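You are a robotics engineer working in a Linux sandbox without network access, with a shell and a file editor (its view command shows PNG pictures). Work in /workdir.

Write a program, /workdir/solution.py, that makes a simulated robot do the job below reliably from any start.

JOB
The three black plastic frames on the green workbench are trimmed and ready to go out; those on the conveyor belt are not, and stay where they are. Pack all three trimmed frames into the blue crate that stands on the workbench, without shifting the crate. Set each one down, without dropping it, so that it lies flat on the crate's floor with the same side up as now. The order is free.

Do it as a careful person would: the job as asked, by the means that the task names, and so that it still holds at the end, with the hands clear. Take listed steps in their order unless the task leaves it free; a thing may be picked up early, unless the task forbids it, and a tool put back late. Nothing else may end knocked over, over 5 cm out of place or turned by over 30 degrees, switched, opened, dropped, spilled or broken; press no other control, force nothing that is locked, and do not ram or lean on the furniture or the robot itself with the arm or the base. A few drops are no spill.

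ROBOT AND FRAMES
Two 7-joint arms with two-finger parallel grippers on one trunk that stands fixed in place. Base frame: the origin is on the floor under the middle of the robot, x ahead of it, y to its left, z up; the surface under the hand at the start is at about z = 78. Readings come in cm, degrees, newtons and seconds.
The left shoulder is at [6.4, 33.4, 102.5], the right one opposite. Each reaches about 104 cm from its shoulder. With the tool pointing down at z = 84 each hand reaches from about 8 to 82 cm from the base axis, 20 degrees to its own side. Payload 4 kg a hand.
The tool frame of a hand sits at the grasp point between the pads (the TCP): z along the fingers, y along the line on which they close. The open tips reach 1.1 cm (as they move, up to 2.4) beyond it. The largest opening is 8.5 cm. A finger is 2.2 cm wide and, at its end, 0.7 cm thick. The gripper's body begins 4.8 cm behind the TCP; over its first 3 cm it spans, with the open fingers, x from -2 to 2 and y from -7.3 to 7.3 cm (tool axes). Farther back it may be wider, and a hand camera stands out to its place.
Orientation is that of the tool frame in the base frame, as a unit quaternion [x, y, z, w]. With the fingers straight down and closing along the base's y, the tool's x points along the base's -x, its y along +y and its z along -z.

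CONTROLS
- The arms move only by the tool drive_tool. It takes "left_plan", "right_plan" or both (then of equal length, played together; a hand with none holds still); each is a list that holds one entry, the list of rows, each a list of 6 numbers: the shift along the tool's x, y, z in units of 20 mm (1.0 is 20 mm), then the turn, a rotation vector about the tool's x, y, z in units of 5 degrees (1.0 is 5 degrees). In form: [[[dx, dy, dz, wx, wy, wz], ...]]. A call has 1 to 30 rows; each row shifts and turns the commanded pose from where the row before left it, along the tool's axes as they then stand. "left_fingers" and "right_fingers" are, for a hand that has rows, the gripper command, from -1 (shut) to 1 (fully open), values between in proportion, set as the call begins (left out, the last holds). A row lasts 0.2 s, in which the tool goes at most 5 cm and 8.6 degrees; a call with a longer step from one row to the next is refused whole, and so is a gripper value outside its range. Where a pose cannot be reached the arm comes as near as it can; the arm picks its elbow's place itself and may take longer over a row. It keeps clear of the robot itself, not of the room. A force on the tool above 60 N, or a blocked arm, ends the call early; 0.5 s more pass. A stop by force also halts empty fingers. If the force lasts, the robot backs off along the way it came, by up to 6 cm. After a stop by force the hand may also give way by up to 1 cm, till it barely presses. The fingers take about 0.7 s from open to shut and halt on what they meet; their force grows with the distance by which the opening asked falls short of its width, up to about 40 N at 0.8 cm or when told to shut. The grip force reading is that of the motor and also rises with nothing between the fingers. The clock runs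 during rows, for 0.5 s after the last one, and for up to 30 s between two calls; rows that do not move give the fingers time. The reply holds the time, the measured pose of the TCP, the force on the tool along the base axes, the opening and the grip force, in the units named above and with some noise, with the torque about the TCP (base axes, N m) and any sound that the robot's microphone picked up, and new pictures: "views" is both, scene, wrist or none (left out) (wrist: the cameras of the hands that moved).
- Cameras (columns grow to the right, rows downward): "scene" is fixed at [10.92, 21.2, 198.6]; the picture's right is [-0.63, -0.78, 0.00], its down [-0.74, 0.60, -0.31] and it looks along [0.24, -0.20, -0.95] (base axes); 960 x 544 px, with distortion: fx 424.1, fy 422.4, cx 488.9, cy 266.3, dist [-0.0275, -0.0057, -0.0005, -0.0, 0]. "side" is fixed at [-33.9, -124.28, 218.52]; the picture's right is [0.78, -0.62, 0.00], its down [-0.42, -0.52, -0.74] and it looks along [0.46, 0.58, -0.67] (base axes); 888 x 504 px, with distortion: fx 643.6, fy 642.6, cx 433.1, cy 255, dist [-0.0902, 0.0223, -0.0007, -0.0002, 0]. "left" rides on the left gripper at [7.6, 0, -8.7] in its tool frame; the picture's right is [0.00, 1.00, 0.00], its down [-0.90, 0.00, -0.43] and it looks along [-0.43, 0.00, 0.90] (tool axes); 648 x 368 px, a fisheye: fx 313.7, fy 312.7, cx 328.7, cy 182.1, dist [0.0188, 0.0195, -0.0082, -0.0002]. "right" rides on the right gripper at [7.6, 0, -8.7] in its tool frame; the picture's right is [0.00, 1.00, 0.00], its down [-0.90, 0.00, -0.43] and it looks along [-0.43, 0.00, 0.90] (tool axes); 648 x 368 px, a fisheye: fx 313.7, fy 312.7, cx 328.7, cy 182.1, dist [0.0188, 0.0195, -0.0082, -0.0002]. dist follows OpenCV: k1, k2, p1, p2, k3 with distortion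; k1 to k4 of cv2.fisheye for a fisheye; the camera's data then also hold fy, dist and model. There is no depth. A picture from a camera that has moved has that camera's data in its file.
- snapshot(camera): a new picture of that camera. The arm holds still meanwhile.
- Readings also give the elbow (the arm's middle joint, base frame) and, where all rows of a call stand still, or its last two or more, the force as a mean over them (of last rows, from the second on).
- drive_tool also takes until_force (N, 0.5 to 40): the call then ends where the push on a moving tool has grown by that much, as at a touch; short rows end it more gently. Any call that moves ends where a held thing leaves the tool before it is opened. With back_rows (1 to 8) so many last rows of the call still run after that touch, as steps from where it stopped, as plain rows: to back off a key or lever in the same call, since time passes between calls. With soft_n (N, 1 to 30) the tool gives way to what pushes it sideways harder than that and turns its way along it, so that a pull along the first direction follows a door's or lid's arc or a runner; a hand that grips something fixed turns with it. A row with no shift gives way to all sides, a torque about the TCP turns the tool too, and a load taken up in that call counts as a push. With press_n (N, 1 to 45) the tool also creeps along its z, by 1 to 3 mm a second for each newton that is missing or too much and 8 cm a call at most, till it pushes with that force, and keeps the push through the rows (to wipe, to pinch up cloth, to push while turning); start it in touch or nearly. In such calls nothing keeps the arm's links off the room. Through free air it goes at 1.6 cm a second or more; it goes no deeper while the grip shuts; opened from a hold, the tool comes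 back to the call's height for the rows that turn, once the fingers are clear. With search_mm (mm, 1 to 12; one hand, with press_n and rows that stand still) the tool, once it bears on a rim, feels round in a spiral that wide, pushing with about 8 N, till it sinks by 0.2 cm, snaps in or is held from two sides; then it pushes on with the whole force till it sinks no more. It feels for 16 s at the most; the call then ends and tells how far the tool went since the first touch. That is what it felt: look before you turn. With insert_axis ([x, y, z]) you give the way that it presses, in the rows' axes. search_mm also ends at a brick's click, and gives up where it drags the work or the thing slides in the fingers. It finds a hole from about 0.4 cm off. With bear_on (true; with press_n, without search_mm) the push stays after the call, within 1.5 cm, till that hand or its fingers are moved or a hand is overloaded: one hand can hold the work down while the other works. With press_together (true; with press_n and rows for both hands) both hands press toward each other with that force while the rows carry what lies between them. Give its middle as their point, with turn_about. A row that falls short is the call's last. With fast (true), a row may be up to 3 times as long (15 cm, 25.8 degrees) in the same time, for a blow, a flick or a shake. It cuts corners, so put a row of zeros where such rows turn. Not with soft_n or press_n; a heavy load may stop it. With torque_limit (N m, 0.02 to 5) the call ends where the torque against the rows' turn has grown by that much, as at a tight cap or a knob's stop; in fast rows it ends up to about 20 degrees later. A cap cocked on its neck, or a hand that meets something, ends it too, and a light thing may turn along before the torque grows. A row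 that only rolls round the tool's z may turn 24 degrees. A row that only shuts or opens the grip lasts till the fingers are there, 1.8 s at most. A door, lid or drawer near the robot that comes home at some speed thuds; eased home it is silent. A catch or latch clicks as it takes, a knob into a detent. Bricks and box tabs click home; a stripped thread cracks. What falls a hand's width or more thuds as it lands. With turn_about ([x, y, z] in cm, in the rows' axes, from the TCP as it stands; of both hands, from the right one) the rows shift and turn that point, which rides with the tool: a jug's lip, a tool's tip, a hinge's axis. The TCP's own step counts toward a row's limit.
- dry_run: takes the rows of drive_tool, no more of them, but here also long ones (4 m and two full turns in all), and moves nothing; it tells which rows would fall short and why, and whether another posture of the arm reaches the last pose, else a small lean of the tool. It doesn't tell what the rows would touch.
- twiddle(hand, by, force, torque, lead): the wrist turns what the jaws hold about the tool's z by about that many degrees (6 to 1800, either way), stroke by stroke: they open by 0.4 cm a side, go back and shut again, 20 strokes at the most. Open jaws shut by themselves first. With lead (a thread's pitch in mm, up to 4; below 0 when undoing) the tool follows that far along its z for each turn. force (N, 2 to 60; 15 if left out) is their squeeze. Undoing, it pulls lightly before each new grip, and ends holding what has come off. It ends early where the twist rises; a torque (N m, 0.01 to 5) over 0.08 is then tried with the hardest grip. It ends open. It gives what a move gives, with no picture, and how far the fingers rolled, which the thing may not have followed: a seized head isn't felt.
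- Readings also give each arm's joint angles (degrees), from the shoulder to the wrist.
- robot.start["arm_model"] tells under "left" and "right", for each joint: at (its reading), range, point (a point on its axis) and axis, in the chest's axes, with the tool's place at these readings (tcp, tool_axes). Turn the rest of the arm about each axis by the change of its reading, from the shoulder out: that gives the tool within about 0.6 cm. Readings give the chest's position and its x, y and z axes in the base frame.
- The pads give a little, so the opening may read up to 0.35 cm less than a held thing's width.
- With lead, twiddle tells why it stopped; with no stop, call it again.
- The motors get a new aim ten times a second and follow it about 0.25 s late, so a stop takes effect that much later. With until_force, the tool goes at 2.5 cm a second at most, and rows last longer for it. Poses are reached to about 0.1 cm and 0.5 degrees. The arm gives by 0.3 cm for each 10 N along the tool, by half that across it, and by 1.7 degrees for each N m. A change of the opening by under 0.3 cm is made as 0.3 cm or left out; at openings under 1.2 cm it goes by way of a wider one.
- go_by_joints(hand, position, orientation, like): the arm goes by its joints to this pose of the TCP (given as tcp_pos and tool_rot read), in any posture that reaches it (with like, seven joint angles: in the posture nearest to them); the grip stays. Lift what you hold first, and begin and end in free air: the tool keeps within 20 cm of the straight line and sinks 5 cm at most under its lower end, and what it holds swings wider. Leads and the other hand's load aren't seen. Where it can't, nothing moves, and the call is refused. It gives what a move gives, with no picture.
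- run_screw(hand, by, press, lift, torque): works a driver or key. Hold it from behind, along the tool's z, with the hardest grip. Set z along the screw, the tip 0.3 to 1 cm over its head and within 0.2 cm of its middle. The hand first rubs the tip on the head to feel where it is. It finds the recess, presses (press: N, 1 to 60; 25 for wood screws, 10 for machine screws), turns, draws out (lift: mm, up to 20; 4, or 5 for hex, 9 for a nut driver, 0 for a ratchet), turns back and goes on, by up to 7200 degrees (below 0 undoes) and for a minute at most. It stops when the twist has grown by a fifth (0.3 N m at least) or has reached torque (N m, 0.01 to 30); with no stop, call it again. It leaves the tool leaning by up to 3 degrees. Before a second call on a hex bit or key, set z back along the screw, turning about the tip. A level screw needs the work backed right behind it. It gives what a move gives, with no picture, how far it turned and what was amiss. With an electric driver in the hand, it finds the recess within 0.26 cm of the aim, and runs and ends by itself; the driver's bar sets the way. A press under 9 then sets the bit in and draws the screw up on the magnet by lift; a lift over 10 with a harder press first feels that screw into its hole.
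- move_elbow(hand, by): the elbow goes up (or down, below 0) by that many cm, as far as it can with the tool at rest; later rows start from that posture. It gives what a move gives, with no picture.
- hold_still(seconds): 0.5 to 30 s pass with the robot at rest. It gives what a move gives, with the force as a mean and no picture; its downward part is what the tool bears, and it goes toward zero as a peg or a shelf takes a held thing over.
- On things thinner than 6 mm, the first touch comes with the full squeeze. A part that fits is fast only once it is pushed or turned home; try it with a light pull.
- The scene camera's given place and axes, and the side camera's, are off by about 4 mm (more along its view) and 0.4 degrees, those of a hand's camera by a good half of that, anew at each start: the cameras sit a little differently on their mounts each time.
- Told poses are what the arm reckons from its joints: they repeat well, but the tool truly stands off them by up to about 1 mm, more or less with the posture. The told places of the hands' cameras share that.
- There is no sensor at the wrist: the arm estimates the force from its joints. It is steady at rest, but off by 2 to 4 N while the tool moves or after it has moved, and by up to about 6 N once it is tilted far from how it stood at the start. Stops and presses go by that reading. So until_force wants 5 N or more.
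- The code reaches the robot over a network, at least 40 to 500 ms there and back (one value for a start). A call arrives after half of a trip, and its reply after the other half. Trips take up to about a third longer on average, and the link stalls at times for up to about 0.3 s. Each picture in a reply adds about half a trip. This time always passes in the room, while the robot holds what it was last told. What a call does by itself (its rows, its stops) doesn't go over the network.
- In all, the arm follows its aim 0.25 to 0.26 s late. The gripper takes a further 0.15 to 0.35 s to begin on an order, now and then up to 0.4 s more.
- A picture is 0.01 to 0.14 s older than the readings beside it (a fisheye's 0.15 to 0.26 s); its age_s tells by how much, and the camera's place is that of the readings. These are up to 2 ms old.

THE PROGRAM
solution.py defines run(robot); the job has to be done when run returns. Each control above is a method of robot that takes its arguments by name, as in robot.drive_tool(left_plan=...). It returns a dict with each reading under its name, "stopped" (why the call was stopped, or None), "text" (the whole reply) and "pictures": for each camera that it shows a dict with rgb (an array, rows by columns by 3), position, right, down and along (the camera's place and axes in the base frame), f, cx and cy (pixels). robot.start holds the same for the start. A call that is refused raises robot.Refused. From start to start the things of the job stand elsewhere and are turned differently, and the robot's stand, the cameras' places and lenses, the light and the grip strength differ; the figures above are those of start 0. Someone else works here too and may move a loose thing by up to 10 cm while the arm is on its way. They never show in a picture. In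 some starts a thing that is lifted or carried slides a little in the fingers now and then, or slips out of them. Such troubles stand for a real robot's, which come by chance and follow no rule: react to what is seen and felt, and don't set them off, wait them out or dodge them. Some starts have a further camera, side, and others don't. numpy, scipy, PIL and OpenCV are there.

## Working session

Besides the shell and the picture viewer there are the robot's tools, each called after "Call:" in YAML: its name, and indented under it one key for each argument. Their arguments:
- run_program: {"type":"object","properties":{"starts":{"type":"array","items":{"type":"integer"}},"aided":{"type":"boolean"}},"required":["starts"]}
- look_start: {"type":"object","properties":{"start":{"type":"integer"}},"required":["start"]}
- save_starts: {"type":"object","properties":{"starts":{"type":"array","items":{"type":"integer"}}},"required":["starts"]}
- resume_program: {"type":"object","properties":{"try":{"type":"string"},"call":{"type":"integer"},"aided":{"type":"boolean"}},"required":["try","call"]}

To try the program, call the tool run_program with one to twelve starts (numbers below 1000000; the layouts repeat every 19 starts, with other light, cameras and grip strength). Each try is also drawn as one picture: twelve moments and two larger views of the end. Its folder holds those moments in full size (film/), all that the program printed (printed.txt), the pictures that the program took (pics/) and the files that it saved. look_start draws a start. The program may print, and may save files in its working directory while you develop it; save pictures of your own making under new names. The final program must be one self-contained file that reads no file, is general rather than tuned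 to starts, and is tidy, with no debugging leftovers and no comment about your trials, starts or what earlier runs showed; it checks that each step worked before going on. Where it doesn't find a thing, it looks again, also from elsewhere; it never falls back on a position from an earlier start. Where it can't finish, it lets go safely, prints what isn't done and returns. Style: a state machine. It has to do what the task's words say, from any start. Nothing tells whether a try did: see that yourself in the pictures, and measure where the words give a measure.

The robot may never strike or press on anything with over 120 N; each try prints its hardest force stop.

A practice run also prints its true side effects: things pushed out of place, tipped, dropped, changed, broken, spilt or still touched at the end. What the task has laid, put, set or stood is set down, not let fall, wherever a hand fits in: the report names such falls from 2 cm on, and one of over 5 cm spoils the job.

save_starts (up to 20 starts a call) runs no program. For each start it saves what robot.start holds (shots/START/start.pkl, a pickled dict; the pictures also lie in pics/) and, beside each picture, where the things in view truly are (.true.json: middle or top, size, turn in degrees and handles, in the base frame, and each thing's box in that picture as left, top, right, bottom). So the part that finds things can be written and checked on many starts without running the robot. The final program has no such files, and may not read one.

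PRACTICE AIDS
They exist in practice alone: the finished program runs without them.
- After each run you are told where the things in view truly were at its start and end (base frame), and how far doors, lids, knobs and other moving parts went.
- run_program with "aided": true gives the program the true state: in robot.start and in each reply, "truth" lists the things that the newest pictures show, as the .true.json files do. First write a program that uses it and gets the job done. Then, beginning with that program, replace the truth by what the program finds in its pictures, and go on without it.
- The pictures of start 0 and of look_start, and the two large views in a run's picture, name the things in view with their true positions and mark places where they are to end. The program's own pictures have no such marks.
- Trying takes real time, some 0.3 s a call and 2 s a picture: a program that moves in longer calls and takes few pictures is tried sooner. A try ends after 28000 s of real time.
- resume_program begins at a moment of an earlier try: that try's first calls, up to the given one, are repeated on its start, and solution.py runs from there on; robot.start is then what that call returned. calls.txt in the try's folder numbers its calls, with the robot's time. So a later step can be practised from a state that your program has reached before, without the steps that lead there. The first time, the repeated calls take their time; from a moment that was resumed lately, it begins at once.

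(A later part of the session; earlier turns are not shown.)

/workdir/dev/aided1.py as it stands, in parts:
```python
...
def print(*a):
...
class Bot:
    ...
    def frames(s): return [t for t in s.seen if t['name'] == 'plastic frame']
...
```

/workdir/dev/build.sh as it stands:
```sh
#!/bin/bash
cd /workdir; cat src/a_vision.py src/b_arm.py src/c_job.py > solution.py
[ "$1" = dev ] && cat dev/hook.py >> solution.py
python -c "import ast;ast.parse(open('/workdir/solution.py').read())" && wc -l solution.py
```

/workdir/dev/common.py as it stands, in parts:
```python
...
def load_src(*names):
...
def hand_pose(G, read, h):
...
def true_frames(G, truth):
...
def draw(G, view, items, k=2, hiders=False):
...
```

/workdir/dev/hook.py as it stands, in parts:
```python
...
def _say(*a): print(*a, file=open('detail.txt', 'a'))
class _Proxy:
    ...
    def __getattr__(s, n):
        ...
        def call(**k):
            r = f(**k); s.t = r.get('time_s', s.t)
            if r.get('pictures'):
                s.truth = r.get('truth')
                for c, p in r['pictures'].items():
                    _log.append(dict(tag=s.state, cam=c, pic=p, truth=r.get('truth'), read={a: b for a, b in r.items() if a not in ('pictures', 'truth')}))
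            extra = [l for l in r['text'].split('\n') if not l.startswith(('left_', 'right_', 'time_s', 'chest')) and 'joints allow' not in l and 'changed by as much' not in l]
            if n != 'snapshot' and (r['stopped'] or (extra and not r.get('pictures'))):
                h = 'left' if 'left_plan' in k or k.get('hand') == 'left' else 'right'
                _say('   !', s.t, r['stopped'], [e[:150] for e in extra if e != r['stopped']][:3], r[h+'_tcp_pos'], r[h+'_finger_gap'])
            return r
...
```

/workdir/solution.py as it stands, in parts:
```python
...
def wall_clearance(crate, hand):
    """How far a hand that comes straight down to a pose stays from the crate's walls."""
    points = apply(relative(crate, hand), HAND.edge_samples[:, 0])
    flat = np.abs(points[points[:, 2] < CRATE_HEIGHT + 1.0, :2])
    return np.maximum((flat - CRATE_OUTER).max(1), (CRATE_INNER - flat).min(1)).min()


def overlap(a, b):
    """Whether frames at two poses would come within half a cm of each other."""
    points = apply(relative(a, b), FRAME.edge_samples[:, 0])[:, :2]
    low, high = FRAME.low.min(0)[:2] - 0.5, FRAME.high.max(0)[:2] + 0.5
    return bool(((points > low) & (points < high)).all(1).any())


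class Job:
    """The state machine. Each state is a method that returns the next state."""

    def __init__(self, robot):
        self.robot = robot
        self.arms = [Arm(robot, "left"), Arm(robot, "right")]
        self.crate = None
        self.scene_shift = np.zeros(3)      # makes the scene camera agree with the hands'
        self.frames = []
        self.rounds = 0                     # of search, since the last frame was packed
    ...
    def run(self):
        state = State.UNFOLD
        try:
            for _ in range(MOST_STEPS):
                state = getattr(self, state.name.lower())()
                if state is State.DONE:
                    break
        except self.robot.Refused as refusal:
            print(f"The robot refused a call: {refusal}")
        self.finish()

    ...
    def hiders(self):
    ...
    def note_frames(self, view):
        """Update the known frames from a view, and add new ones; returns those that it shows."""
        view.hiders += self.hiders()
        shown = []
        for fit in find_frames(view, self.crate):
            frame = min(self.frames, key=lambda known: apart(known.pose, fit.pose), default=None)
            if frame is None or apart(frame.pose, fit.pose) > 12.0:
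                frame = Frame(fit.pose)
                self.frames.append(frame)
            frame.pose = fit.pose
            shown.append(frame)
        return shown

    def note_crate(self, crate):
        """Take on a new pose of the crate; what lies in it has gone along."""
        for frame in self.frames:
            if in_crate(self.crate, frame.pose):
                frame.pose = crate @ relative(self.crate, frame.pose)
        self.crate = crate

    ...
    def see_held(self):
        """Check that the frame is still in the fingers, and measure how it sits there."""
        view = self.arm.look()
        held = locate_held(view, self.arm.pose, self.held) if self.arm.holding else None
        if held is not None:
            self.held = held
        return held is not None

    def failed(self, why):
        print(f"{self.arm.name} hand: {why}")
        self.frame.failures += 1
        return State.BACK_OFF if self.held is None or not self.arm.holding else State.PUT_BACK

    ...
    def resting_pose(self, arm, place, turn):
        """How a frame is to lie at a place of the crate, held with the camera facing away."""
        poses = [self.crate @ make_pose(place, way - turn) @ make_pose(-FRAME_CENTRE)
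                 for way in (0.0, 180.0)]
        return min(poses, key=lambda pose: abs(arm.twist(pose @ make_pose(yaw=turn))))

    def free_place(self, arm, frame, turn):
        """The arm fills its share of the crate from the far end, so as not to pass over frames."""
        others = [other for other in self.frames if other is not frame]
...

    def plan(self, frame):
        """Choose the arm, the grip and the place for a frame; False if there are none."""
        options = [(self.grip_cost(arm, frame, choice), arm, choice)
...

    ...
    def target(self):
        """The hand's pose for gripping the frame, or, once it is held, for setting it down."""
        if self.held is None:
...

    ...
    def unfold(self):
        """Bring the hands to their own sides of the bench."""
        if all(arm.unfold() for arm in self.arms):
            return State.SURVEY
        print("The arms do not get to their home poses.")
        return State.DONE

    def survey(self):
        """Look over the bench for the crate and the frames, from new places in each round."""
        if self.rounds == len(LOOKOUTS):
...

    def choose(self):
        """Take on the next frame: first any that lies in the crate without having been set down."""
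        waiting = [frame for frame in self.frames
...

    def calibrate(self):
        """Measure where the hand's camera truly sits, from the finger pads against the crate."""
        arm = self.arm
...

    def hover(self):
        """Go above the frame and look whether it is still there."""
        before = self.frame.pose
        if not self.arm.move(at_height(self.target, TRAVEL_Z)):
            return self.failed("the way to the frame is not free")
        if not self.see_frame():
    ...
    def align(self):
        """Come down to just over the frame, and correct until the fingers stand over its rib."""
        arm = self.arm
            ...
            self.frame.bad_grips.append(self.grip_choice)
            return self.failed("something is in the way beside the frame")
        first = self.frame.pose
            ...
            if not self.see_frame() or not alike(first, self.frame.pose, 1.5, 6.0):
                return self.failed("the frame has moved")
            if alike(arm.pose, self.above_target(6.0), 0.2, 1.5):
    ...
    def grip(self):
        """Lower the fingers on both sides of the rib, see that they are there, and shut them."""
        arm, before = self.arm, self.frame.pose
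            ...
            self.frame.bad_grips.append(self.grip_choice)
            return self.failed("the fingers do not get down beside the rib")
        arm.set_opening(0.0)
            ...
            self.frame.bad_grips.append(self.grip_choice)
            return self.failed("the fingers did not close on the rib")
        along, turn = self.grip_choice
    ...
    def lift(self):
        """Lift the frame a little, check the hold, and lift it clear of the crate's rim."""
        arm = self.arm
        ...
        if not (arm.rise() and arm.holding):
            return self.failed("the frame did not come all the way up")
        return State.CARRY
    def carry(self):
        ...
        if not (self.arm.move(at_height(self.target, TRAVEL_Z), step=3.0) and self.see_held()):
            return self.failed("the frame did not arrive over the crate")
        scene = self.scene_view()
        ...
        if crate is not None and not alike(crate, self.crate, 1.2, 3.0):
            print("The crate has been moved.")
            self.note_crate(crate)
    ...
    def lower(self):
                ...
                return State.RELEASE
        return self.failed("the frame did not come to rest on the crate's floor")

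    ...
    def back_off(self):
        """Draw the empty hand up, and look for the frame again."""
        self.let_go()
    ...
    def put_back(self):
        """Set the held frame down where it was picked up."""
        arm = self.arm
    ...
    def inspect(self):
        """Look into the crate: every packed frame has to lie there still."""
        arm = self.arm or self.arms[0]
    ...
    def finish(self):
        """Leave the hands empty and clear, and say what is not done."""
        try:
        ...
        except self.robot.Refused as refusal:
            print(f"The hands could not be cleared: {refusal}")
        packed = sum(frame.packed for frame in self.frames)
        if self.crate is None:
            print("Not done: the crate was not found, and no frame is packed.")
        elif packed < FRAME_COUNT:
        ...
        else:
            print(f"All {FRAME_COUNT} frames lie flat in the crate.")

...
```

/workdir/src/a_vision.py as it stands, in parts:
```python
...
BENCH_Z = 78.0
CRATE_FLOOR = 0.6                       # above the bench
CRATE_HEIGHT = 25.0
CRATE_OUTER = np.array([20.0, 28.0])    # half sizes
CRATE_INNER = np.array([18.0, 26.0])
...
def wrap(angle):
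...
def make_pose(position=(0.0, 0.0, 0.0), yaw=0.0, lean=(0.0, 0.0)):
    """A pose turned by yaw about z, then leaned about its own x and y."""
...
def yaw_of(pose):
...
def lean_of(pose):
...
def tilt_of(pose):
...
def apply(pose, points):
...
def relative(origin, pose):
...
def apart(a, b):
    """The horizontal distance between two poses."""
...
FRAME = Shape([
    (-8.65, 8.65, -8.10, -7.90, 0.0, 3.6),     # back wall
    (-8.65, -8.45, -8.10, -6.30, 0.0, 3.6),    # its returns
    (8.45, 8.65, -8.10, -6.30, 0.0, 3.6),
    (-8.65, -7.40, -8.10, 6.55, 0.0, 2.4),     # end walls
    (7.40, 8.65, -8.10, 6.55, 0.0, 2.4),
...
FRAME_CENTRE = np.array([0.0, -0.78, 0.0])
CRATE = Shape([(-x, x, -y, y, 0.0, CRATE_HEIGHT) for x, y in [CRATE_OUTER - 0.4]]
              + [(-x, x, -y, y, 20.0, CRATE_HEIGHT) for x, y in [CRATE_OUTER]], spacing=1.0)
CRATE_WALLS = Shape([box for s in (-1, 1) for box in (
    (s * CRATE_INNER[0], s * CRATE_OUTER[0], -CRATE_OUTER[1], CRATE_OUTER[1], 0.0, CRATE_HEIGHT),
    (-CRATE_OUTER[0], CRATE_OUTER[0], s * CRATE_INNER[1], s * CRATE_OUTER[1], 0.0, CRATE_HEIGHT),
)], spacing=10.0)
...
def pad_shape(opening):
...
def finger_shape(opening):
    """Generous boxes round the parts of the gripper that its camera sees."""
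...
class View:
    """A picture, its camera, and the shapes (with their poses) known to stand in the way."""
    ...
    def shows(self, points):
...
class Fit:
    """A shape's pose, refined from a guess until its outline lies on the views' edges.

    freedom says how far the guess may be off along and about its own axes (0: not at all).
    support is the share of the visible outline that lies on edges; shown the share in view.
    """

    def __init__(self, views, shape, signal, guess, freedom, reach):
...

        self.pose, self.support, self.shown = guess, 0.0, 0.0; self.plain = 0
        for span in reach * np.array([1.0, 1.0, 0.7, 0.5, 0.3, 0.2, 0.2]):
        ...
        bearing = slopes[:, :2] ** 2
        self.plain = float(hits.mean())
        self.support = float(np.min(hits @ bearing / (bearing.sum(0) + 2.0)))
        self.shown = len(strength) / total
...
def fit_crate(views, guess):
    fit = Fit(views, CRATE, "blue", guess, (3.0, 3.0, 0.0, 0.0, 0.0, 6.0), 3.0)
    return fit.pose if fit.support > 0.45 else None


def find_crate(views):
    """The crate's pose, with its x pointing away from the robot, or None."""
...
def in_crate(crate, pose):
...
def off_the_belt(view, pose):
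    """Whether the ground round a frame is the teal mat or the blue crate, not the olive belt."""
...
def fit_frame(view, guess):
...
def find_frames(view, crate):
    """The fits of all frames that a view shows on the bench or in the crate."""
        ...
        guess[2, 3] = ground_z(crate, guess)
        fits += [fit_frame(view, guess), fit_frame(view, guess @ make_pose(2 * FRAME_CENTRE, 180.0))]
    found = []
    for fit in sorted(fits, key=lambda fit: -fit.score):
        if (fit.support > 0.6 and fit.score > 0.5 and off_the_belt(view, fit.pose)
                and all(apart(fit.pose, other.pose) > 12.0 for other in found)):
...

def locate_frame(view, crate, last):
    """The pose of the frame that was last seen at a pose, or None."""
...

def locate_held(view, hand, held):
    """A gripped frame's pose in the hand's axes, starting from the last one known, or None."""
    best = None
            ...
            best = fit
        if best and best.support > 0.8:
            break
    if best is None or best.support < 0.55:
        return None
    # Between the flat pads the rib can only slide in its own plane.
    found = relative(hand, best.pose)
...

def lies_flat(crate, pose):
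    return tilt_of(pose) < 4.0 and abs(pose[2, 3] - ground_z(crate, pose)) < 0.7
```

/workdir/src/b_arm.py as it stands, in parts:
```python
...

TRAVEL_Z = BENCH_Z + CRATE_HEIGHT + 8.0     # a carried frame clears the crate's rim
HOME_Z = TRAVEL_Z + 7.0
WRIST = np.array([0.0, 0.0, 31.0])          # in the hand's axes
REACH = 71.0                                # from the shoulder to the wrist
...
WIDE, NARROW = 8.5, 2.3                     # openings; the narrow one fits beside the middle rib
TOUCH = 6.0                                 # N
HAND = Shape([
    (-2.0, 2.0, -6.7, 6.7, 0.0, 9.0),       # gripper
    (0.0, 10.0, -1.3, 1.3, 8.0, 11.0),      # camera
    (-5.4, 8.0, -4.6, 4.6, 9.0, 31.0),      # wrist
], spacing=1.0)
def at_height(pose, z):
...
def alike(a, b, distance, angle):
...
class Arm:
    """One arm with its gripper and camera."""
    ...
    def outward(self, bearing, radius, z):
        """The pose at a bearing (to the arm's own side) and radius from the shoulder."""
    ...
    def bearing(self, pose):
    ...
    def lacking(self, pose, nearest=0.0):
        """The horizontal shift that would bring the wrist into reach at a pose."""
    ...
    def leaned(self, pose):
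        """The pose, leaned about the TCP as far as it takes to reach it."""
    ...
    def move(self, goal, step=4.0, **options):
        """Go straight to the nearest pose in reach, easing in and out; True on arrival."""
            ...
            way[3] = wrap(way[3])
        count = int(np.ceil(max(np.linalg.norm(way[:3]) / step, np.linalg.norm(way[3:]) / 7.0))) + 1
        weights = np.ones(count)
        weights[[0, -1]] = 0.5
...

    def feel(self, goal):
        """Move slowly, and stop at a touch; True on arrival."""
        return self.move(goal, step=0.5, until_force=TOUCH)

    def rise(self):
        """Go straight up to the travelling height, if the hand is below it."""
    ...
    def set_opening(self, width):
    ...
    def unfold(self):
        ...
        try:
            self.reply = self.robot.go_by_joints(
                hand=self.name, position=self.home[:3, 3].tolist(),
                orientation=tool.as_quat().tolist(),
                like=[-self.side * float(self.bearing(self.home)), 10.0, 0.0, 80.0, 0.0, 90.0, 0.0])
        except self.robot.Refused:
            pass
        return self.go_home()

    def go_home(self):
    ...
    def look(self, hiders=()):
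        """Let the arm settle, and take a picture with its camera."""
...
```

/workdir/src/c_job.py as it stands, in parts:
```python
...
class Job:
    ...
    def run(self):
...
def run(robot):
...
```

```bash
cd /workdir && python - <<'EOF'
import re
p='src/a_vision.py'; s=open(p).read()
s=s.replace("self.pose, self.support, self.shown = guess, 0.0, 0.0; self.plain = 0","self.pose, self.support, self.shown = guess, 0.0, 0.0")
s=s.replace("        self.plain = float(hits.mean())\n","")
s=s.replace("""    freedom says how far the guess may be off along and about its own axes (0: not at all).
    support is the share of the visible outline that lies on edges; shown the share in view.
""","""    freedom says how far the guess may be off along and about its own axes (0: not at all, which
    x and y must not be). shown is the share of the outline that is in view. support is the share
    of it that lies on edges, among the parts that fix x or those that fix y, whichever is less.
""")
s=s.replace('''    fit = Fit(views, CRATE, "blue", guess, (3.0, 3.0, 0.0, 0.0, 0.0, 6.0), 3.0)
    return fit.pose if fit.support > 0.45 else None
''','''    """The crate's pose near a guess, or None."""
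    fit = Fit(views, CRATE, "blue", guess, (3.0, 3.0, 0.0, 0.0, 0.0, 6.0), 3.0)
    return fit.pose if fit.support > 0.45 else None
''')
s=s.replace('''        fits += [fit_frame(view, guess), fit_frame(view, guess @ make_pose(2 * FRAME_CENTRE, 180.0))]
''','''        turned = guess @ make_pose(2 * FRAME_CENTRE, 180.0)
        fits += [fit_frame(view, guess), fit_frame(view, turned)]
''')
s=s.replace("if (fit.support > 0.6 and fit.score > 0.5 and off_the_belt(view, fit.pose)","if (fit.support > 0.5 and fit.score > 0.42 and off_the_belt(view, fit.pose)")
a=s.index("def locate_frame("); b=s.index("def locate_held(")
s=s[:a]+'''def locate_frame(view, last):
    """A frame's pose in a close view, starting from the last one known, or None."""
    best = fit_frame(view, last)
    if best.support < 0.75:
        # A doubtful fit has to hold its own against fits from places nearby.
        rivals = [fit_frame(view, last @ make_pose(shift * axis))
                  for shift in (-6.0, -3.0, 3.0, 6.0) for axis in np.eye(3)[:2]]
        better = [fit for fit in rivals if fit.shown > 0.3 and fit.support > best.support + 0.1]
        best = max([best, *better], key=lambda fit: fit.support)
    return best.pose if best.support > 0.4 and best.shown > 0.3 else None


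'''+s[b:]
open(p,'w').write(s)
EOF
cat > dev/t14.py <<'EOF'
from common import *
from multiprocessing import Pool
import time
G = load_src('a_vision'); globals().update(G)
def one(run):
    rng=np.random.default_rng(1)
    L = pickle.load(open(run+'/log.pkl', 'rb')); out=[]
    cr = [t for l in L for t in l['truth'] if t['name']=='blue crate'][0]; cr = cr.get('top', cr.get('centre')); C=make_pose([*cr[:2],78])
    for i,l in enumerate(L):
        if l['tag'] not in ('align','grip'): continue
        H=hand_pose(G,l['read'],l['cam'])
        v=View(l['pic'],hiders=[(finger_shape(l['read'][l['cam']+'_finger_gap']), H),(CRATE_WALLS,C)])
        T=min(true_frames(G,l['truth']),key=lambda T:apart(T,H))
        same=lambda p,g: p is not None and apart(p,g)<1.5 and abs(wrap(yaw_of(p)-yaw_of(g)))<6
        if apart(T,H)>1:
            g=make_pose([*H[:2,3],78],yaw_of(H)+180*round(wrap(yaw_of(T)-yaw_of(H))/180)); out.append(('real',same(locate_frame(v,g),g),relative(T,g)[:2,3].round(1).tolist(),run[-7:],i)); continue
        for k in range(2):
            g=T@make_pose([*rng.normal(size=2)*.2,0],rng.normal()*.5)
            out.append(('true',same(locate_frame(v,g),T),l['tag'],run[-7:],i))
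        for k in range(3):
            a=rng.uniform(0,6.28); r=rng.uniform(4,10); g=T@make_pose([r*np.cos(a),r*np.sin(a),0],rng.normal()*2)
            out.append(('false',same(locate_frame(v,g),g),relative(T,g)[:2,3].round(1).tolist(),l['tag']))
    return out
runs=sorted(glob.glob('/workdir/runs/01[01]_*'))
t=time.time()
with Pool(2) as p: R=sum(p.map(one,runs),[])
print(time.time()-t)
print([r for r in R if r[0]=='real'])
print(sum(r[0]=='true' for r in R),[r for r in R if r[0]=='true' and not r[1]])
print(sum(r[0]=='false' for r in R),[r for r in R if r[0]=='false' and r[1]])
EOF
cd dev && OMP_NUM_THREADS=1 python t14.py
```

```text
51.56694197654724
[('real', False, [8.3, 4.0], '_start1', 8), ('real', False, [4.3, -3.5], 'start12', 29), ('real', False, [3.7, -6.1], 'start15', 8), ('real', np.True_, [1.3, 0.1], 'start16', 19), ('real', False, [-5.7, 2.1], 'start17', 8), ('real', False, [-1.4, 5.4], 'start19', 28), ('real', False, [5.2, 1.7], 'start20', 8), ('real', False, [0.6, 7.6], 'start23', 8)]
212 []
318 [('false', np.True_, [-0.4, 8.6], 'grip'), ('false', np.True_, [0.6, -5.2], 'grip')]
```

```bash
cd /workdir/dev && cat > t15.py <<'EOF'
from common import *
from multiprocessing import Pool
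G = load_src('a_vision'); globals().update(G)
def one(run):
    L = pickle.load(open(run+'/log.pkl', 'rb')); out=[]
    for i,l in enumerate(L):
        if l['cam']=='scene': continue
        H=hand_pose(G,l['read'],l['cam']); gap=l['read'][l['cam']+'_finger_gap']
        if l['tag']=='calibrate':
            v=View(l['pic']); f=Fit([v], pad_shape(gap), "grey", H, (0.3, 0.4, 0.3, 0, 0, 0), 0.8)
            out.append(('pad%d'%gap,f.support,f.shown,run[-7:],i,relative(H,f.pose)[:3,3].round(2).tolist()))
        if l['tag'] in ('lift','carry','lower') and gap>.8:
            v=View(l['pic'],hiders=[(finger_shape(gap),H)])
            fs=[Fit([v], FRAME, "black", H@np.linalg.inv(make_pose([.3,0,3.25],t)), (1.5, 0.3, 0.7, 2.0, 10.0, 2.0), 1.2) for t in (0,180)]
            f=max(fs,key=lambda f:f.support); w=min(fs,key=lambda f:f.support); r=relative(H,f.pose)
            out.append((l['tag'],f.support,f.shown,run[-7:],i,r[:3,3].round(2).tolist(),lean_of(r).round(1).tolist()))
            out.append(('wrongway',w.support,w.shown,run[-7:],i))
        if l['tag'] in ('align','release'):
            v=View(l['pic'],hiders=[(finger_shape(gap),H)])
            fs=[Fit([v], FRAME, "black", H@np.linalg.inv(make_pose([.3,0,3.25],t)), (1.5, 0.3, 0.7, 2.0, 10.0, 2.0), 1.2) for t in (0,180)]
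            f=max(fs,key=lambda f:f.support); r=relative(H,f.pose)
            out.append(('empty',f.support,f.shown,run[-7:],i,r[:3,3].round(2).tolist(),lean_of(r).round(1).tolist()))
    return out
runs=sorted(glob.glob('/workdir/runs/01[012]_*'))
with Pool(2) as p: R=sum(p.map(one,runs),[])
for name in sorted({r[0] for r in R}):
    S=sorted([r for r in R if r[0]==name],key=lambda r:r[1])
    print(name,len(S),np.percentile([r[1] for r in S],[0,2,5,25,50,95,100]).round(2),'shown',np.percentile([r[2] for r in S],[0,50]).round(2))
    if name not in('wrongway','empty'):
        for r in S[:4]: print('    ',round(r[1],2),r[3:])
EOF
OMP_NUM_THREADS=1 python t15.py
```

```text
carry 82 [0.74 0.76 0.78 0.83 0.9  0.93 0.94] shown [0.35 0.48]
     0.74 ('tart109', 20, [-0.28, 0.09, -3.07], [0.6, 0.9])
     0.75 ('tart107', 23, [-0.38, 0.42, -3.7], [1.1, 1.6])
     0.77 ('tart105', 23, [-0.23, -0.04, -3.71], [1.0, 0.9])
     0.78 ('start21', 32, [0.24, 0.2, -2.73], [-0.3, 0.4])
empty 201 [0.08 0.16 0.28 0.38 0.43 0.56 0.61] shown [0.38 0.5 ]
lift 79 [0.32 0.46 0.62 0.8  0.88 0.93 0.94] shown [0.36 0.48]
     0.32 ('start13', 19, [0.32, 0.11, -2.65], [0.4, 6.3])
     0.36 ('start20', 33, [-0.14, -0.03, -2.67], [0.3, -1.0])
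     0.53 ('tart110', 33, [-0.06, -0.1, -3.64], [0.3, 0.5])
     0.61 ('start19', 19, [-0.09, -0.38, -3.71], [-0.9, -0.5])
lower 157 [0.31 0.64 0.72 0.82 0.88 0.93 0.94] shown [0.36 0.46]
     0.31 ('tart101', 13, [0.09, 0.22, -3.7], [-0.7, -28.3])
     0.62 ('start21', 23, [0.62, 0.31, -2.8], [1.1, 0.3])
     0.63 ('tart102', 14, [0.79, 0.39, -3.39], [1.0, -0.8])
     0.63 ('tart106', 14, [0.58, 0.23, -3.31], [0.6, -0.8])
pad2 52 [0.18 0.19 0.2  0.22 0.45 0.57 0.58] shown [1. 1.]
     0.18 ('tart104', 30, [0.06, 0.3, 0.05])
     0.19 ('start19', 26, [-0.12, -0.09, -0.1])
     0.19 ('start14', 6, [-0.11, 0.52, 0.04])
     0.2 ('start12', 27, [-0.17, 0.05, -0.07])
pad8 52 [0.39 0.41 0.42 0.43 0.44 0.46 0.46] shown [1. 1.]
     0.39 ('start20', 5, [0.03, 0.23, -0.28])
     0.41 ('start21', 25, [-0.05, 0.19, 0.38])
     0.42 ('start19', 25, [-0.18, -0.08, -0.42])
     0.42 ('tart107', 5, [0.11, 0.5, -0.35])
wrongway 318 [0.18 0.25 0.27 0.37 0.43 0.57 0.65] shown [0.37 0.46]
```

```bash
cd /workdir/dev && cat > t16.py <<'EOF'
from common import *
G = load_src('a_vision'); globals().update(G)
ims=[]
for run,i in (('011_start13',19),('011_start20',33),('012_start110',33),('012_start101',13)):
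    l=pickle.load(open(f'/workdir/runs/{run}/log.pkl','rb'))[i]
    H=hand_pose(G,l['read'],l['cam']); gap=l['read'][l['cam']+'_finger_gap']
    v=View(l['pic'],hiders=[(finger_shape(gap),H)])
    for t in (0,180):
        f=Fit([v], FRAME, "black", H@np.linalg.inv(make_pose([.3,0,3.25],t)), (1.5, 0.3, 0.7, 2.0, 10.0, 2.0), 1.2)
        r=relative(H,f.pose); print(run,t,round(f.support,2),r[:3,3].round(2),lean_of(r).round(1))
    hs=[locate_held(v,H,np.linalg.inv(make_pose([.3,0,3.25],t))) for t in (0,180)]
    print([None if h is None else (h[:3,3].round(2),lean_of(h).round(1)) for h in hs])
    ims.append(draw(G,v,[(FRAME,H@np.linalg.inv(make_pose([.3,0,3.25],t)),c) for t,c in((0,(0,0,255)),(180,(0,255,0)))],k=1))
cv2.imwrite('m1.png',np.vstack([np.hstack(ims[:2]),np.hstack(ims[2:])]))
EOF
python t16.py; grep -h "lift\|grip ->" ../runs/011_start13/detail.txt ../runs/011_start20/detail.txt
```

```text
011_start13 0 0.3 [ 0.61 -0.09 -3.71] [-0.6 -9.6]
011_start13 180 0.32 [ 0.32  0.11 -2.65] [0.4 6.3]
[(array([ 0.02,  0.  , -2.25]), array([ 0. , -0.8])), None]
011_start20 0 0.36 [-0.14 -0.03 -2.67] [ 0.3 -1. ]
011_start20 180 0.25 [-0.33 -0.35 -3.43] [ 1.  -1.4]
[(array([-0.2 ,  0.  , -2.55]), array([ 0. , -1.2])), None]
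012_start110 0 0.53 [-0.06 -0.1  -3.64] [0.3 0.5]
012_start110 180 0.44 [ 0.13  0.42 -2.39] [0.4 3.6]
[(array([-0.12,  0.  , -3.02]), array([ 0. , -0.2])), None]
012_start101 0 0.25 [-0.93 -0.31 -2.84] [ 0.4 -7.6]
012_start101 180 0.31 [ 0.09  0.22 -3.7 ] [ -0.7 -28.3]
[None, (array([-0.75,  0.  , -3.14]), array([  0. , -35.4]))]
76.0 grip -> LIFT #10 held [0.3, 0.0, -2.85, -180.0, 0.0, 0.0] 1.19 28.8
81.5 lift -> CARRY #11 held [0.5, 0.0, -2.57, -180.0, -0.0, -0.12] 1.19 28.4
127.4 grip -> LIFT #19 held [-0.3, 0.0, -2.85, 0.0, 0.0, 0.0] 1.19 28.7
132.8 lift -> CARRY #20 held [-0.23, -0.0, -2.55, 0.0, 0.0, 0.19] 1.19 28.6
188.6 grip -> LIFT #31 held [-0.3, 0.0, -2.85, 0.0, 0.0, 0.0] 1.19 28.6
194.1 lift -> CARRY #32 held [-0.23, -0.0, -3.11, 0.0, 0.0, -0.13] 1.19 28.1
99.0 grip -> LIFT #13 held [0.3, 0.0, -2.85, -180.0, 0.0, 0.0] 1.2 40.4
104.2 lift -> CARRY #14 held [0.46, 0.0, -3.22, 180.0, -0.0, 0.22] 1.2 40.5
149.6 grip -> LIFT #22 held [-0.3, 0.0, -2.85, 0.0, 0.0, 0.0] 1.2 40.6
154.9 lift -> CARRY #23 held [-0.25, -0.0, -3.01, 0.0, 0.0, 0.66] 1.2 40.8
209.4 grip -> LIFT #33 held [-0.3, 0.0, -2.85, 0.0, 0.0, 0.0] 1.2 40.6
214.7 lift -> CARRY #34 held [-0.35, -0.0, -2.79, 0.0, 0.0, 0.14] 1.2 40.8
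```

View /workdir/dev/m1.png

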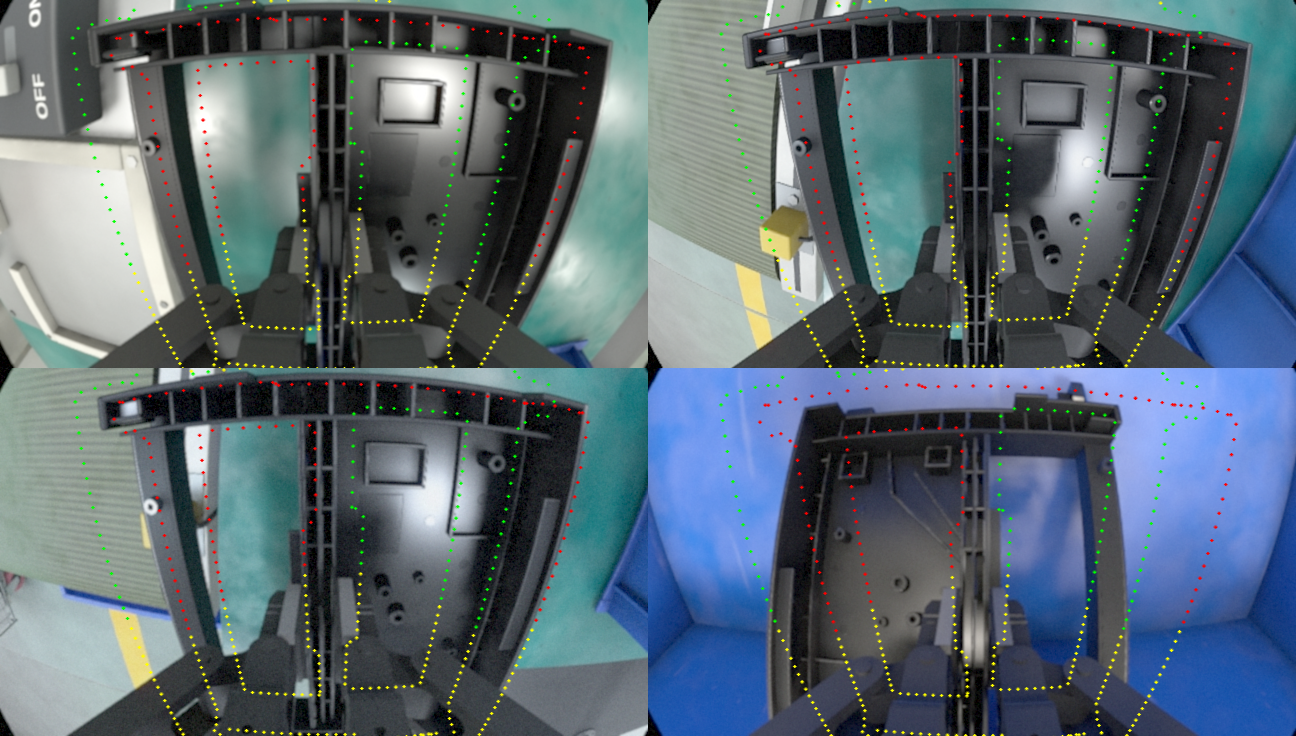

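```bash
cd /workdir && python - <<'EOF'
p='src/a_vision.py'; s=open(p).read()
s=s.replace("        if best and best.support > 0.8:\n            break\n    if best is None or best.support < 0.55:","        if best and best.support > 0.75:\n            break\n    if best is None or best.support < 0.5:")
s=s.replace("return tilt_of(pose) < 4.0 and abs","return tilt_of(pose) < 3.0 and abs")
open(p,'w').write(s)

p='src/b_arm.py'; s=open(p).read()
s=s.replace('''TOUCH = 6.0                                 # N
''','''TOUCH, PRESS = 6.0, 15.0                    # N
''')
s=s.replace('''TRAVEL_Z = BENCH_Z + CRATE_HEIGHT + 8.0     # a carried frame clears the crate's rim
HOME_Z = TRAVEL_Z + 7.0
''','''ENTRY_Z = BENCH_Z + CRATE_HEIGHT - 3.0      # just below the crate's rim
TRAVEL_Z = BENCH_Z + CRATE_HEIGHT + 8.0     # a carried frame clears the rim
HOME_Z = TRAVEL_Z + 7.0
''')
s=s.replace('''    def feel(self, goal):
        """Move slowly, and stop at a touch; True on arrival."""
        return self.move(goal, step=0.5, until_force=TOUCH)
''','''    def feel(self, goal, force=TOUCH):
        """Move slowly, and stop at a touch; True on arrival."""
        return self.move(goal, step=0.5, until_force=force)
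''')
s=s.replace('''        count = int(np.ceil(max(np.linalg.norm(way[:3]) / step, np.linalg.norm(way[3:]) / 7.0))) + 1
''','''        count = 2 + int(max(np.linalg.norm(way[:3]) / step, np.linalg.norm(way[3:]) / 7.0))
''')
s=s.replace('''        try:
            self.reply = self.robot.go_by_joints(
                hand=self.name, position=self.home[:3, 3].tolist(),
                orientation=tool.as_quat().tolist(),
                like=[-self.side * float(self.bearing(self.home)), 10.0, 0.0, 80.0, 0.0, 90.0, 0.0])
        except self.robot.Refused:
            pass
''','''        posture = [-self.side * float(self.bearing(self.home)), 10.0, 0.0, 80.0, 0.0, 90.0, 0.0]
        try:
            self.reply = self.robot.go_by_joints(hand=self.name, like=posture,
                                                 position=self.home[:3, 3].tolist(),
                                                 orientation=tool.as_quat().tolist())
        except self.robot.Refused:
            print(f"{self.name} hand: going home in a straight line instead of by the joints")
''')
s+='''
    def look_round(self, lookouts):
        """Take a picture from each lookout (bearing, radius, height), and go home again."""
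        self.go_home()
        views = []
        for lookout in lookouts:
            self.move(self.outward(*lookout))
            views.append(self.look())
        self.go_home()
        return views
'''
open(p,'w').write(s)
EOF
cat > src/c_job.py <<'EOF'


# ---------------------------------------------------------------- the job

FRAME_COUNT = 3
GRIP_HEIGHT = 3.25                          # of the TCP over a frame's underside
GRIPS = [(along, turn) for along in (0.3, 1.8, -1.2) for turn in (0.0, 180.0)]
PLACES = [np.array([-4.0, y, CRATE_FLOOR]) for y in (-16.5, 0.0, 16.5)]     # in the crate's axes
LOOKOUTS = [                                # bearing, radius and height, for each round of search
    [(23.0, 35.0, HOME_Z), (14.0, 57.0, TRAVEL_Z + 1.0)],
    [(-15.0, 48.0, HOME_Z), (5.0, 30.0, HOME_Z), (45.0, 45.0, HOME_Z), (30.0, 57.0, TRAVEL_Z)],
    [(-35.0, 35.0, HOME_Z), (0.0, 57.0, TRAVEL_Z), (20.0, 45.0, TRAVEL_Z), (60.0, 35.0, HOME_Z)],
]
MOST_FAILURES = 6                           # for each frame
MOST_STEPS = 300


class State(enum.Enum):
    UNFOLD = enum.auto()
    SURVEY = enum.auto()
    CHOOSE = enum.auto()
    CALIBRATE = enum.auto()
    HOVER = enum.auto()
    ALIGN = enum.auto()
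    GRIP = enum.auto()
    LIFT = enum.auto()
    CARRY = enum.auto()
    CHECK_CRATE = enum.auto()
    ENTER = enum.auto()
    LOWER = enum.auto()
    RELEASE = enum.auto()
    BACK_OFF = enum.auto()
    PUT_BACK = enum.auto()
    INSPECT = enum.auto()
    DONE = enum.auto()


@dataclasses.dataclass(eq=False)
class Frame:
    pose: np.ndarray                        # where it was last seen lying
    present: bool = True                    # False once it was looked for there in vain
    packed: bool = False
    failures: int = 0
    bad_grips: list = dataclasses.field(default_factory=list)


def wall_clearance(crate, hand):
    """How far a hand that comes straight down to a pose stays from the crate's walls."""
    points = apply(relative(crate, hand), HAND.edge_samples[:, 0])
    flat = np.abs(points[points[:, 2] < CRATE_HEIGHT + 1.0, :2])
    return np.maximum((flat - CRATE_OUTER).max(1), (CRATE_INNER - flat).min(1)).min()


def overlap(a, b):
    """Whether frames at two poses would come within half a cm of each other."""
    points = apply(relative(a, b), FRAME.edge_samples[:, 0])[:, :2]
    low, high = FRAME.low.min(0)[:2] - 0.5, FRAME.high.max(0)[:2] + 0.5
    return bool(((points > low) & (points < high)).all(1).any())


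def raised(pose, height):
    return make_pose([0.0, 0.0, height]) @ pose


class Job:
    """The state machine. Each state is a method that returns the next state."""

    def __init__(self, robot):
        self.robot = robot
        self.arms = [Arm(robot, "left"), Arm(robot, "right")]
        self.crate = None
        self.scene_shift = np.zeros(3)      # makes the scene camera agree with the hands'
        self.frames = []
        self.rounds = 0                     # of search, since the last frame was packed
        self.views = []                     # from the search, while the crate is not found
        self.arm = None                     # the rest describes the transfer under way
        self.frame = None
        self.grip_choice = None
        self.place = None
        self.held = None                    # the frame's pose in the hand's axes

    def run(self):
        state = State.UNFOLD
        try:
            for _ in range(MOST_STEPS):
                state = getattr(self, state.name.lower())()
                if state is State.DONE:
                    break
        except self.robot.Refused as refusal:
            print(f"The robot refused a call: {refusal}")
        finally:
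            self.finish()

    # What is known of the bench.

    @property
    def packed_count(self):
        return sum(frame.packed for frame in self.frames)

    def scene_view(self):
        return View(self.robot.snapshot(camera="scene")["pictures"]["scene"], self.scene_shift)

    def note_frames(self, view):
        """Update the known frames from a view, and add new ones; returns those that it shows."""
        view.hiders.append((CRATE_WALLS, self.crate))
        shown = []
        for fit in find_frames(view, self.crate):
            frame = min(self.frames, key=lambda known: apart(known.pose, fit.pose), default=None)
            if frame is None or apart(frame.pose, fit.pose) > 12.0:
                frame = Frame(fit.pose)
                self.frames.append(frame)
            frame.pose, frame.present = fit.pose, True
            shown.append(frame)
        return shown

    def see_from_above(self, frame):
        """Find a frame under the hand, if need be from a second place; else look all over."""
        arm = self.arm
        if frame in self.note_frames(arm.look()):
            return True
        radius = apart(frame.pose, make_pose(arm.shoulder))
        arm.move(arm.outward(arm.side * arm.bearing(frame.pose), radius, TRAVEL_Z + 4.0))
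        if frame in self.note_frames(arm.look()):
            return True
        print(f"{arm.name} hand: a frame is not where it was expected")
        frame.present = frame.packed = False
        frame.failures += 1
        self.note_frames(self.scene_view())
        return False

    def see_in_place(self, distance, angle):
        """Measure the chosen frame from close by; False if it has moved by more than this."""
        pose = locate_frame(self.arm.look([(CRATE_WALLS, self.crate)]), self.frame.pose)
        if pose is None or not alike(pose, self.frame.pose, distance, angle):
            return False
        self.frame.pose = pose
        return True

    def see_held(self):
        """Check that the frame is still in the fingers, and measure how it sits there."""
        view = self.arm.look()
        held = locate_held(view, self.arm.pose, self.held) if self.arm.holding else None
        if held is not None:
            self.held = held
        return held is not None

    def see_held_well(self):
        """Check also that the frame has neither tipped much nor nearly slid out."""
        return (self.see_held() and tilt_of(self.held) < 16.0
                and self.level_grip[2, 3] < GRIP_HEIGHT + 0.7)

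    def failed(self, why, blame_grip=False):
        print(f"{self.arm.name} hand: {why}")
        self.frame.failures += 1
        if blame_grip:
            self.frame.bad_grips.append(self.grip_choice)
        return State.BACK_OFF if self.held is None or not self.arm.holding else State.PUT_BACK

    # Planning.

    def grip_pose(self, arm, frame, choice):
        along, turn = choice
        return arm.leaned(frame.pose @ make_pose([along, 0.0, GRIP_HEIGHT], turn))

    def grip_cost(self, arm, frame, choice):
        hand = self.grip_pose(arm, frame, choice)
        clearance, twist = wall_clearance(self.crate, hand), abs(arm.twist(hand))
        lean = tilt_of(hand)
        if clearance < -0.5 or twist > 160.0 or lean > 12.0 or arm.side * hand[1, 3] < -25.0:
            return np.inf
        return (twist / 90.0 + 3.0 * max(2.0 - clearance, 0.0) + abs(choice[0] - GRIPS[0][0])
                + lean / 2.0 + apart(hand, make_pose(arm.shoulder)) / 10.0
                + 5.0 * frame.bad_grips.count(choice))

    def resting_pose(self, arm, place, turn):
        """How a frame is to lie at a place of the crate, held with the camera facing away."""
        poses = [self.crate @ make_pose(place, way - turn) @ make_pose(-FRAME_CENTRE)
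                 for way in (0.0, 180.0)]
        return min(poses, key=lambda pose: abs(arm.twist(pose @ make_pose(yaw=turn))))

    def free_place(self, arm, frame, turn):
        """The arm fills its share of the crate from the far end, so as not to pass over frames."""
        others = [other for other in self.frames if other.present and other is not frame]
        free = []
        for place in PLACES:
            pose = self.resting_pose(arm, place, turn)
            if (not any(overlap(pose, other.pose) for other in others)
                    and not arm.lacking(raised(pose, GRIP_HEIGHT)).any()):
                free.append((-arm.side * pose[1, 3], place))
        free.sort(key=lambda entry: entry[0])
        waiting = sum(not other.packed and arm.side * relative(self.crate, other.pose)[1, 3] > 0
                      for other in others)
        return free[min(waiting, len(free) - 1)][1] if free else None

    def plan(self, frame):
        """Choose the arm, the grip and the place for a frame; False if there are none."""
        options = [(self.grip_cost(arm, frame, choice), arm, choice)
                   for arm in self.arms for choice in GRIPS]
        for cost, arm, choice in sorted(options, key=lambda option: option[0]):
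            place = self.free_place(arm, frame, choice[1]) if np.isfinite(cost) else None
            if place is not None:
                if self.arm not in (None, arm):
                    self.arm.go_home()
                self.arm, self.frame, self.grip_choice, self.place = arm, frame, choice, place
                return True
        return False

    @property
    def level_grip(self):
        """The hand's pose in the held frame's axes, once the ground has levelled the frame."""
        return make_pose(np.linalg.inv(self.held)[:3, 3], self.grip_choice[1])

    @property
    def target(self):
        """The hand's pose for gripping the frame, or, once it is held, for setting it down."""
        if self.held is None:
            return self.grip_pose(self.arm, self.frame, self.grip_choice)
        return self.resting_pose(self.arm, self.place, self.grip_choice[1]) @ self.level_grip

    # The states.

    def unfold(self):
        """Bring the hands to their own sides of the bench."""
        if all(arm.unfold() for arm in self.arms):
            return State.SURVEY
        print("The arms do not get to their home poses.")
        return State.DONE

    def survey(self):
        """Look over the bench for the crate and the frames, from new places in each round."""
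        if self.rounds == len(LOOKOUTS):
            return State.INSPECT if self.packed_count else State.DONE
        for arm in self.arms:
            arm.go_home()
        for arm in self.arms:
            self.views += arm.look_round(LOOKOUTS[self.rounds])
        self.rounds += 1
        if self.crate is None:
            self.crate = find_crate(self.views)
            if self.crate is None:
                return State.SURVEY
            seen = fit_crate([self.scene_view()], self.crate)
            if seen is not None and alike(seen, self.crate, 3.0, 3.0):
                self.scene_shift = (self.crate - seen)[:3, 3]
        for view in (self.scene_view(), *self.views):
            self.note_frames(view)
        self.views = []
        return State.CHOOSE

    def choose(self):
        """Take on the next frame: first any that lies in the crate without having been set down."""
        if self.packed_count >= FRAME_COUNT:
            return State.INSPECT
        waiting = [frame for frame in self.frames
                   if frame.present and not frame.packed and frame.failures < MOST_FAILURES]
        waiting.sort(key=lambda frame: (not in_crate(self.crate, frame.pose),
                                        frame is not self.frame, frame.pose[1, 3] > 0,
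                                        frame.pose[0, 3]))
        if any(self.plan(frame) for frame in waiting):
            return State.CALIBRATE if self.arm.camera_shift is None else State.HOVER
        return State.SURVEY

    def calibrate(self):
        """Measure where the hand's camera truly sits, from the finger pads against the crate."""
        arm = self.arm
        arm.move(make_pose(apply(self.crate, [2.0, arm.side * 12.0, TRAVEL_Z - BENCH_Z])))
        shifts = []
        for width in (WIDE, NARROW):
            arm.set_opening(width)
            shifts += locate_camera(arm.look(), arm.pose, arm.opening)
        arm.camera_shift = np.mean(shifts, 0) if shifts else np.zeros(3)
        return State.HOVER

    def hover(self):
        """Go above the frame and look whether it is still there."""
        before = self.frame.pose
        if not self.arm.move(at_height(self.target, TRAVEL_Z)):
            return self.failed("the way to the frame is not free")
        if self.see_from_above(self.frame) and alike(before, self.frame.pose, 2.5, 8.0):
            return State.ALIGN
        return State.CHOOSE

    def align(self):
        """Come down to just over the frame, and correct until the fingers stand over its rib."""
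        arm = self.arm
        arm.set_opening(NARROW)
        if not (arm.move(at_height(self.target, TRAVEL_Z))
                and arm.move(at_height(self.target, ENTRY_Z))
                and arm.feel(raised(self.target, 6.0))):
            return self.failed("something is in the way beside the frame", blame_grip=True)
        for _ in range(4):
            if not self.see_in_place(1.5, 6.0):
                return self.failed("the frame has moved")
            if alike(arm.pose, raised(self.target, 6.0), 0.2, 1.5):
                break
            arm.move(raised(self.target, 6.0), step=1.0)
        return State.GRIP

    def grip(self):
        """Lower the fingers on both sides of the rib, see that they are there, and shut them."""
        arm = self.arm
        arrived = arm.feel(self.target)
        if not self.see_in_place(0.8, 4.0):
            return self.failed("the frame has moved")
        if not arrived and arm.pose[2, 3] > self.target[2, 3] + 0.4:
            return self.failed("the fingers do not get down beside the rib", blame_grip=True)
        arm.set_opening(0.0)
        if not arm.holding:
            return self.failed("the fingers did not close on the rib", blame_grip=True)
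        self.held = between_pads(relative(arm.pose, self.frame.pose))
        return State.LIFT

    def lift(self):
        """Lift the frame a little, check the hold, and lift it clear of the crate's rim."""
        arm = self.arm
        if not (arm.move(raised(arm.pose, 5.0), step=1.5) and self.see_held_well()):
            return self.failed("the frame did not come up well in the fingers")
        if not (arm.rise() and self.see_held_well()):
            return self.failed("the frame did not come all the way up")
        return State.CARRY

    def carry(self):
        """Carry the frame over its place."""
        if not (self.arm.move(at_height(self.target, TRAVEL_Z), step=3.0) and self.see_held()):
            return self.failed("the frame did not arrive over the crate")
        return State.CHECK_CRATE

    def check_crate(self):
        """See that the crate is still beneath the frame; in doubt, the free hand measures it."""
        crate = fit_crate([self.scene_view()], self.crate)
        if crate is not None and alike(crate, self.crate, 1.2, 3.0):
            return State.ENTER
        self.arm.go_home()
        free_arm = next(arm for arm in self.arms if arm is not self.arm)
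        views = []
        for lookouts in LOOKOUTS:
            views += free_arm.look_round(lookouts)
            crate = find_crate(views)
            if crate is not None:
                break
        else:
            return self.failed("the crate is no longer seen")
        if not alike(crate, self.crate, 1.5, 3.0):
            print("The crate has been moved.")
            for frame in self.frames:
                if frame.packed:
                    frame.pose = crate @ relative(self.crate, frame.pose)
            self.crate = crate
        return State.ENTER

    def enter(self):
        """Ease the frame through the crate's opening, and see that it has not caught the rim."""
        arm, before = self.arm, self.held
        if not (arm.move(at_height(self.target, TRAVEL_Z), step=3.0)
                and arm.feel(at_height(self.target, ENTRY_Z), PRESS)
                and self.see_held() and alike(before, self.held, 4.0, 16.0)):
            return self.failed("the frame did not pass the crate's rim freely")
        return State.LOWER

    def lower(self):
        """Lower the frame until it is felt, and seen, to lie flat on the crate's floor."""
        arm = self.arm
        if (arm.move(raised(self.target, 6.0), step=3.0) and self.see_held()
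                and arm.move(raised(self.target, 6.0), step=1.0)):
            for force in (TOUCH, PRESS, PRESS):
                arm.feel(raised(self.target, -1.0), force)
                if not self.see_held():
                    break
                if lies_flat(self.crate, arm.pose @ self.held):
                    return State.RELEASE
        return self.failed("the frame did not come to rest on the crate's floor")

    def release(self):
        """Let go, draw the hand out, and see that the frame has stayed flat in the crate."""
        frame = self.frame
        frame.pose = self.resting_pose(self.arm, self.place, self.grip_choice[1])
        self.let_go()
        frame.packed = self.see_from_above(frame) and in_crate(self.crate, frame.pose)
        if frame.packed:
            self.rounds = min(self.rounds, 1)
        return State.CHOOSE

    def let_go(self):
        arm = self.arm
        arm.set_opening(NARROW)
        self.held = None
        if arm.pose[2, 3] < ENTRY_Z:
            arm.move(arm.pose @ make_pose([0.0, 0.0, 7.0]), step=1.5)
        arm.rise()

    def back_off(self):
        """Draw the empty hand up, and look for the frame again."""
        self.let_go()
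        self.see_from_above(self.frame)
        return State.CHOOSE

    def put_back(self):
        """Set the held frame down where it was picked up."""
        arm = self.arm
        origin = arm.leaned(self.frame.pose @ self.level_grip)
        if apart(arm.pose, origin) > 2.0:
            arm.go_home()
            arm.move(at_height(origin, TRAVEL_Z), step=3.0)
            arm.feel(at_height(origin, ENTRY_Z), PRESS)
        for force in (TOUCH, PRESS, PRESS):
            arm.feel(raised(origin, -1.0), force)
            if arm.pose[2, 3] < origin[2, 3] + 0.5:
                break
        return State.BACK_OFF

    def inspect(self):
        """Look into the crate: every packed frame has to lie there still."""
        arm = self.arm
        arm.rise()
        arm.move(make_pose(apply(self.crate, [-4.0, arm.side * 2.0, TRAVEL_Z + 4.0 - BENCH_Z])))
        shown = self.note_frames(arm.look())
        for frame in [frame for frame in self.frames if frame.packed and frame not in shown]:
            arm.move(at_height(make_pose(frame.pose[:3, 3]), TRAVEL_Z))
            if not self.see_from_above(frame):
                return State.CHOOSE
        return State.DONE

    def finish(self):
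        """Leave the hands empty and clear, and say what is not done."""
        try:
            if self.held is not None:
                if self.arm.holding:
                    self.put_back()
                self.let_go()
            for arm in self.arms:
                arm.go_home()
        except self.robot.Refused as refusal:
            print(f"The hands could not be cleared: {refusal}")
        if self.crate is None:
            print("Not done: the crate was not found, and no frame is packed.")
        elif self.packed_count < FRAME_COUNT:
            print(f"Not done: only {self.packed_count} of the {FRAME_COUNT} frames are packed.")
        else:
            print(f"All {FRAME_COUNT} frames lie flat in the crate.")


def run(robot):
    Job(robot).run()
EOF
python - <<'EOF'
p='/workdir/src/a_vision.py'; s=open(p).read()
a=s.index("    # Between the flat pads the rib can only slide"); b=s.index("def lies_flat")
s=s[:a]+'''    return between_pads(relative(hand, best.pose))


def locate_camera(view, hand, opening):
    """By how much a hand's camera is off its told place, in the hand's axes: a list of 0 or 1."""
    view.hiders = []
    fit = Fit([view], pad_shape(opening), "grey", hand, (0.3, 0.4, 0.3, 0.0, 0.0, 0.0), 0.8)
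    return [-relative(hand, fit.pose)[:3, 3]] if fit.support > 0.15 else []


'''+s[b:]
s=s.replace('''def locate_held(''','''def between_pads(held):
    """A frame's pose in the hand's axes, put right: the flat pads hold the rib in their plane."""
    return make_pose(held[:3, 3] * [1.0, 0.0, 1.0], 180.0 * round(yaw_of(held) / 180.0),
                     (0.0, lean_of(held)[1]))


def locate_held(''')
# camera measurement returns a vector or None
s=s.replace('''    """By how much a hand's camera is off its told place, in the hand's axes: a list of 0 or 1."""''','''    """How far a hand's camera is off its told place, in the hand's axes, or None."""''')
s=s.replace("return [-relative(hand, fit.pose)[:3, 3]] if fit.support > 0.15 else []","return -relative(hand, fit.pose)[:3, 3] if fit.support > 0.15 else None")
open(p,'w').write(s)
p='/workdir/src/c_job.py'; s=open(p).read()
s=s.replace('''            shifts += locate_camera(arm.look(), arm.pose, arm.opening)
''','''            shift = locate_camera(arm.look(), arm.pose, arm.opening)
            if shift is not None:
                shifts.append(shift)
''')
open(p,'w').write(s)
p='/workdir/dev/hook.py'; s=open(p).read()
s=s.replace("and 'changed by as much' not in l]","and 'changed by as much' not in l and 'so far' not in l]")
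s=s.replace("_say('   !', s.t, r['stopped'],","_say('   !', s.t, (r['stopped'] or '')[:75],")
open(p,'w').write(s)
EOF
cd /workdir; dev/build.sh dev; awk 'length>100{print FILENAME": "FNR": "length}' src/*.py
```

```text
1094 solution.py
```

```bash
cd /workdir && sed -i 's/^                if frame.packed:\n                    frame.pose = crate/XX/' src/c_job.py && python - <<'EOF'
p='/workdir/src/c_job.py'; s=open(p).read()
s=s.replace('''                if frame.packed:
                    frame.pose = crate @''','''                if in_crate(self.crate, frame.pose):
                    frame.pose = crate @''')
open(p,'w').write(s)
EOF
dev/build.sh dev; python -m pyflakes solution.py 2>&1 | head
```

```text
1094 solution.py
python3.13: No module named pyflakes
```

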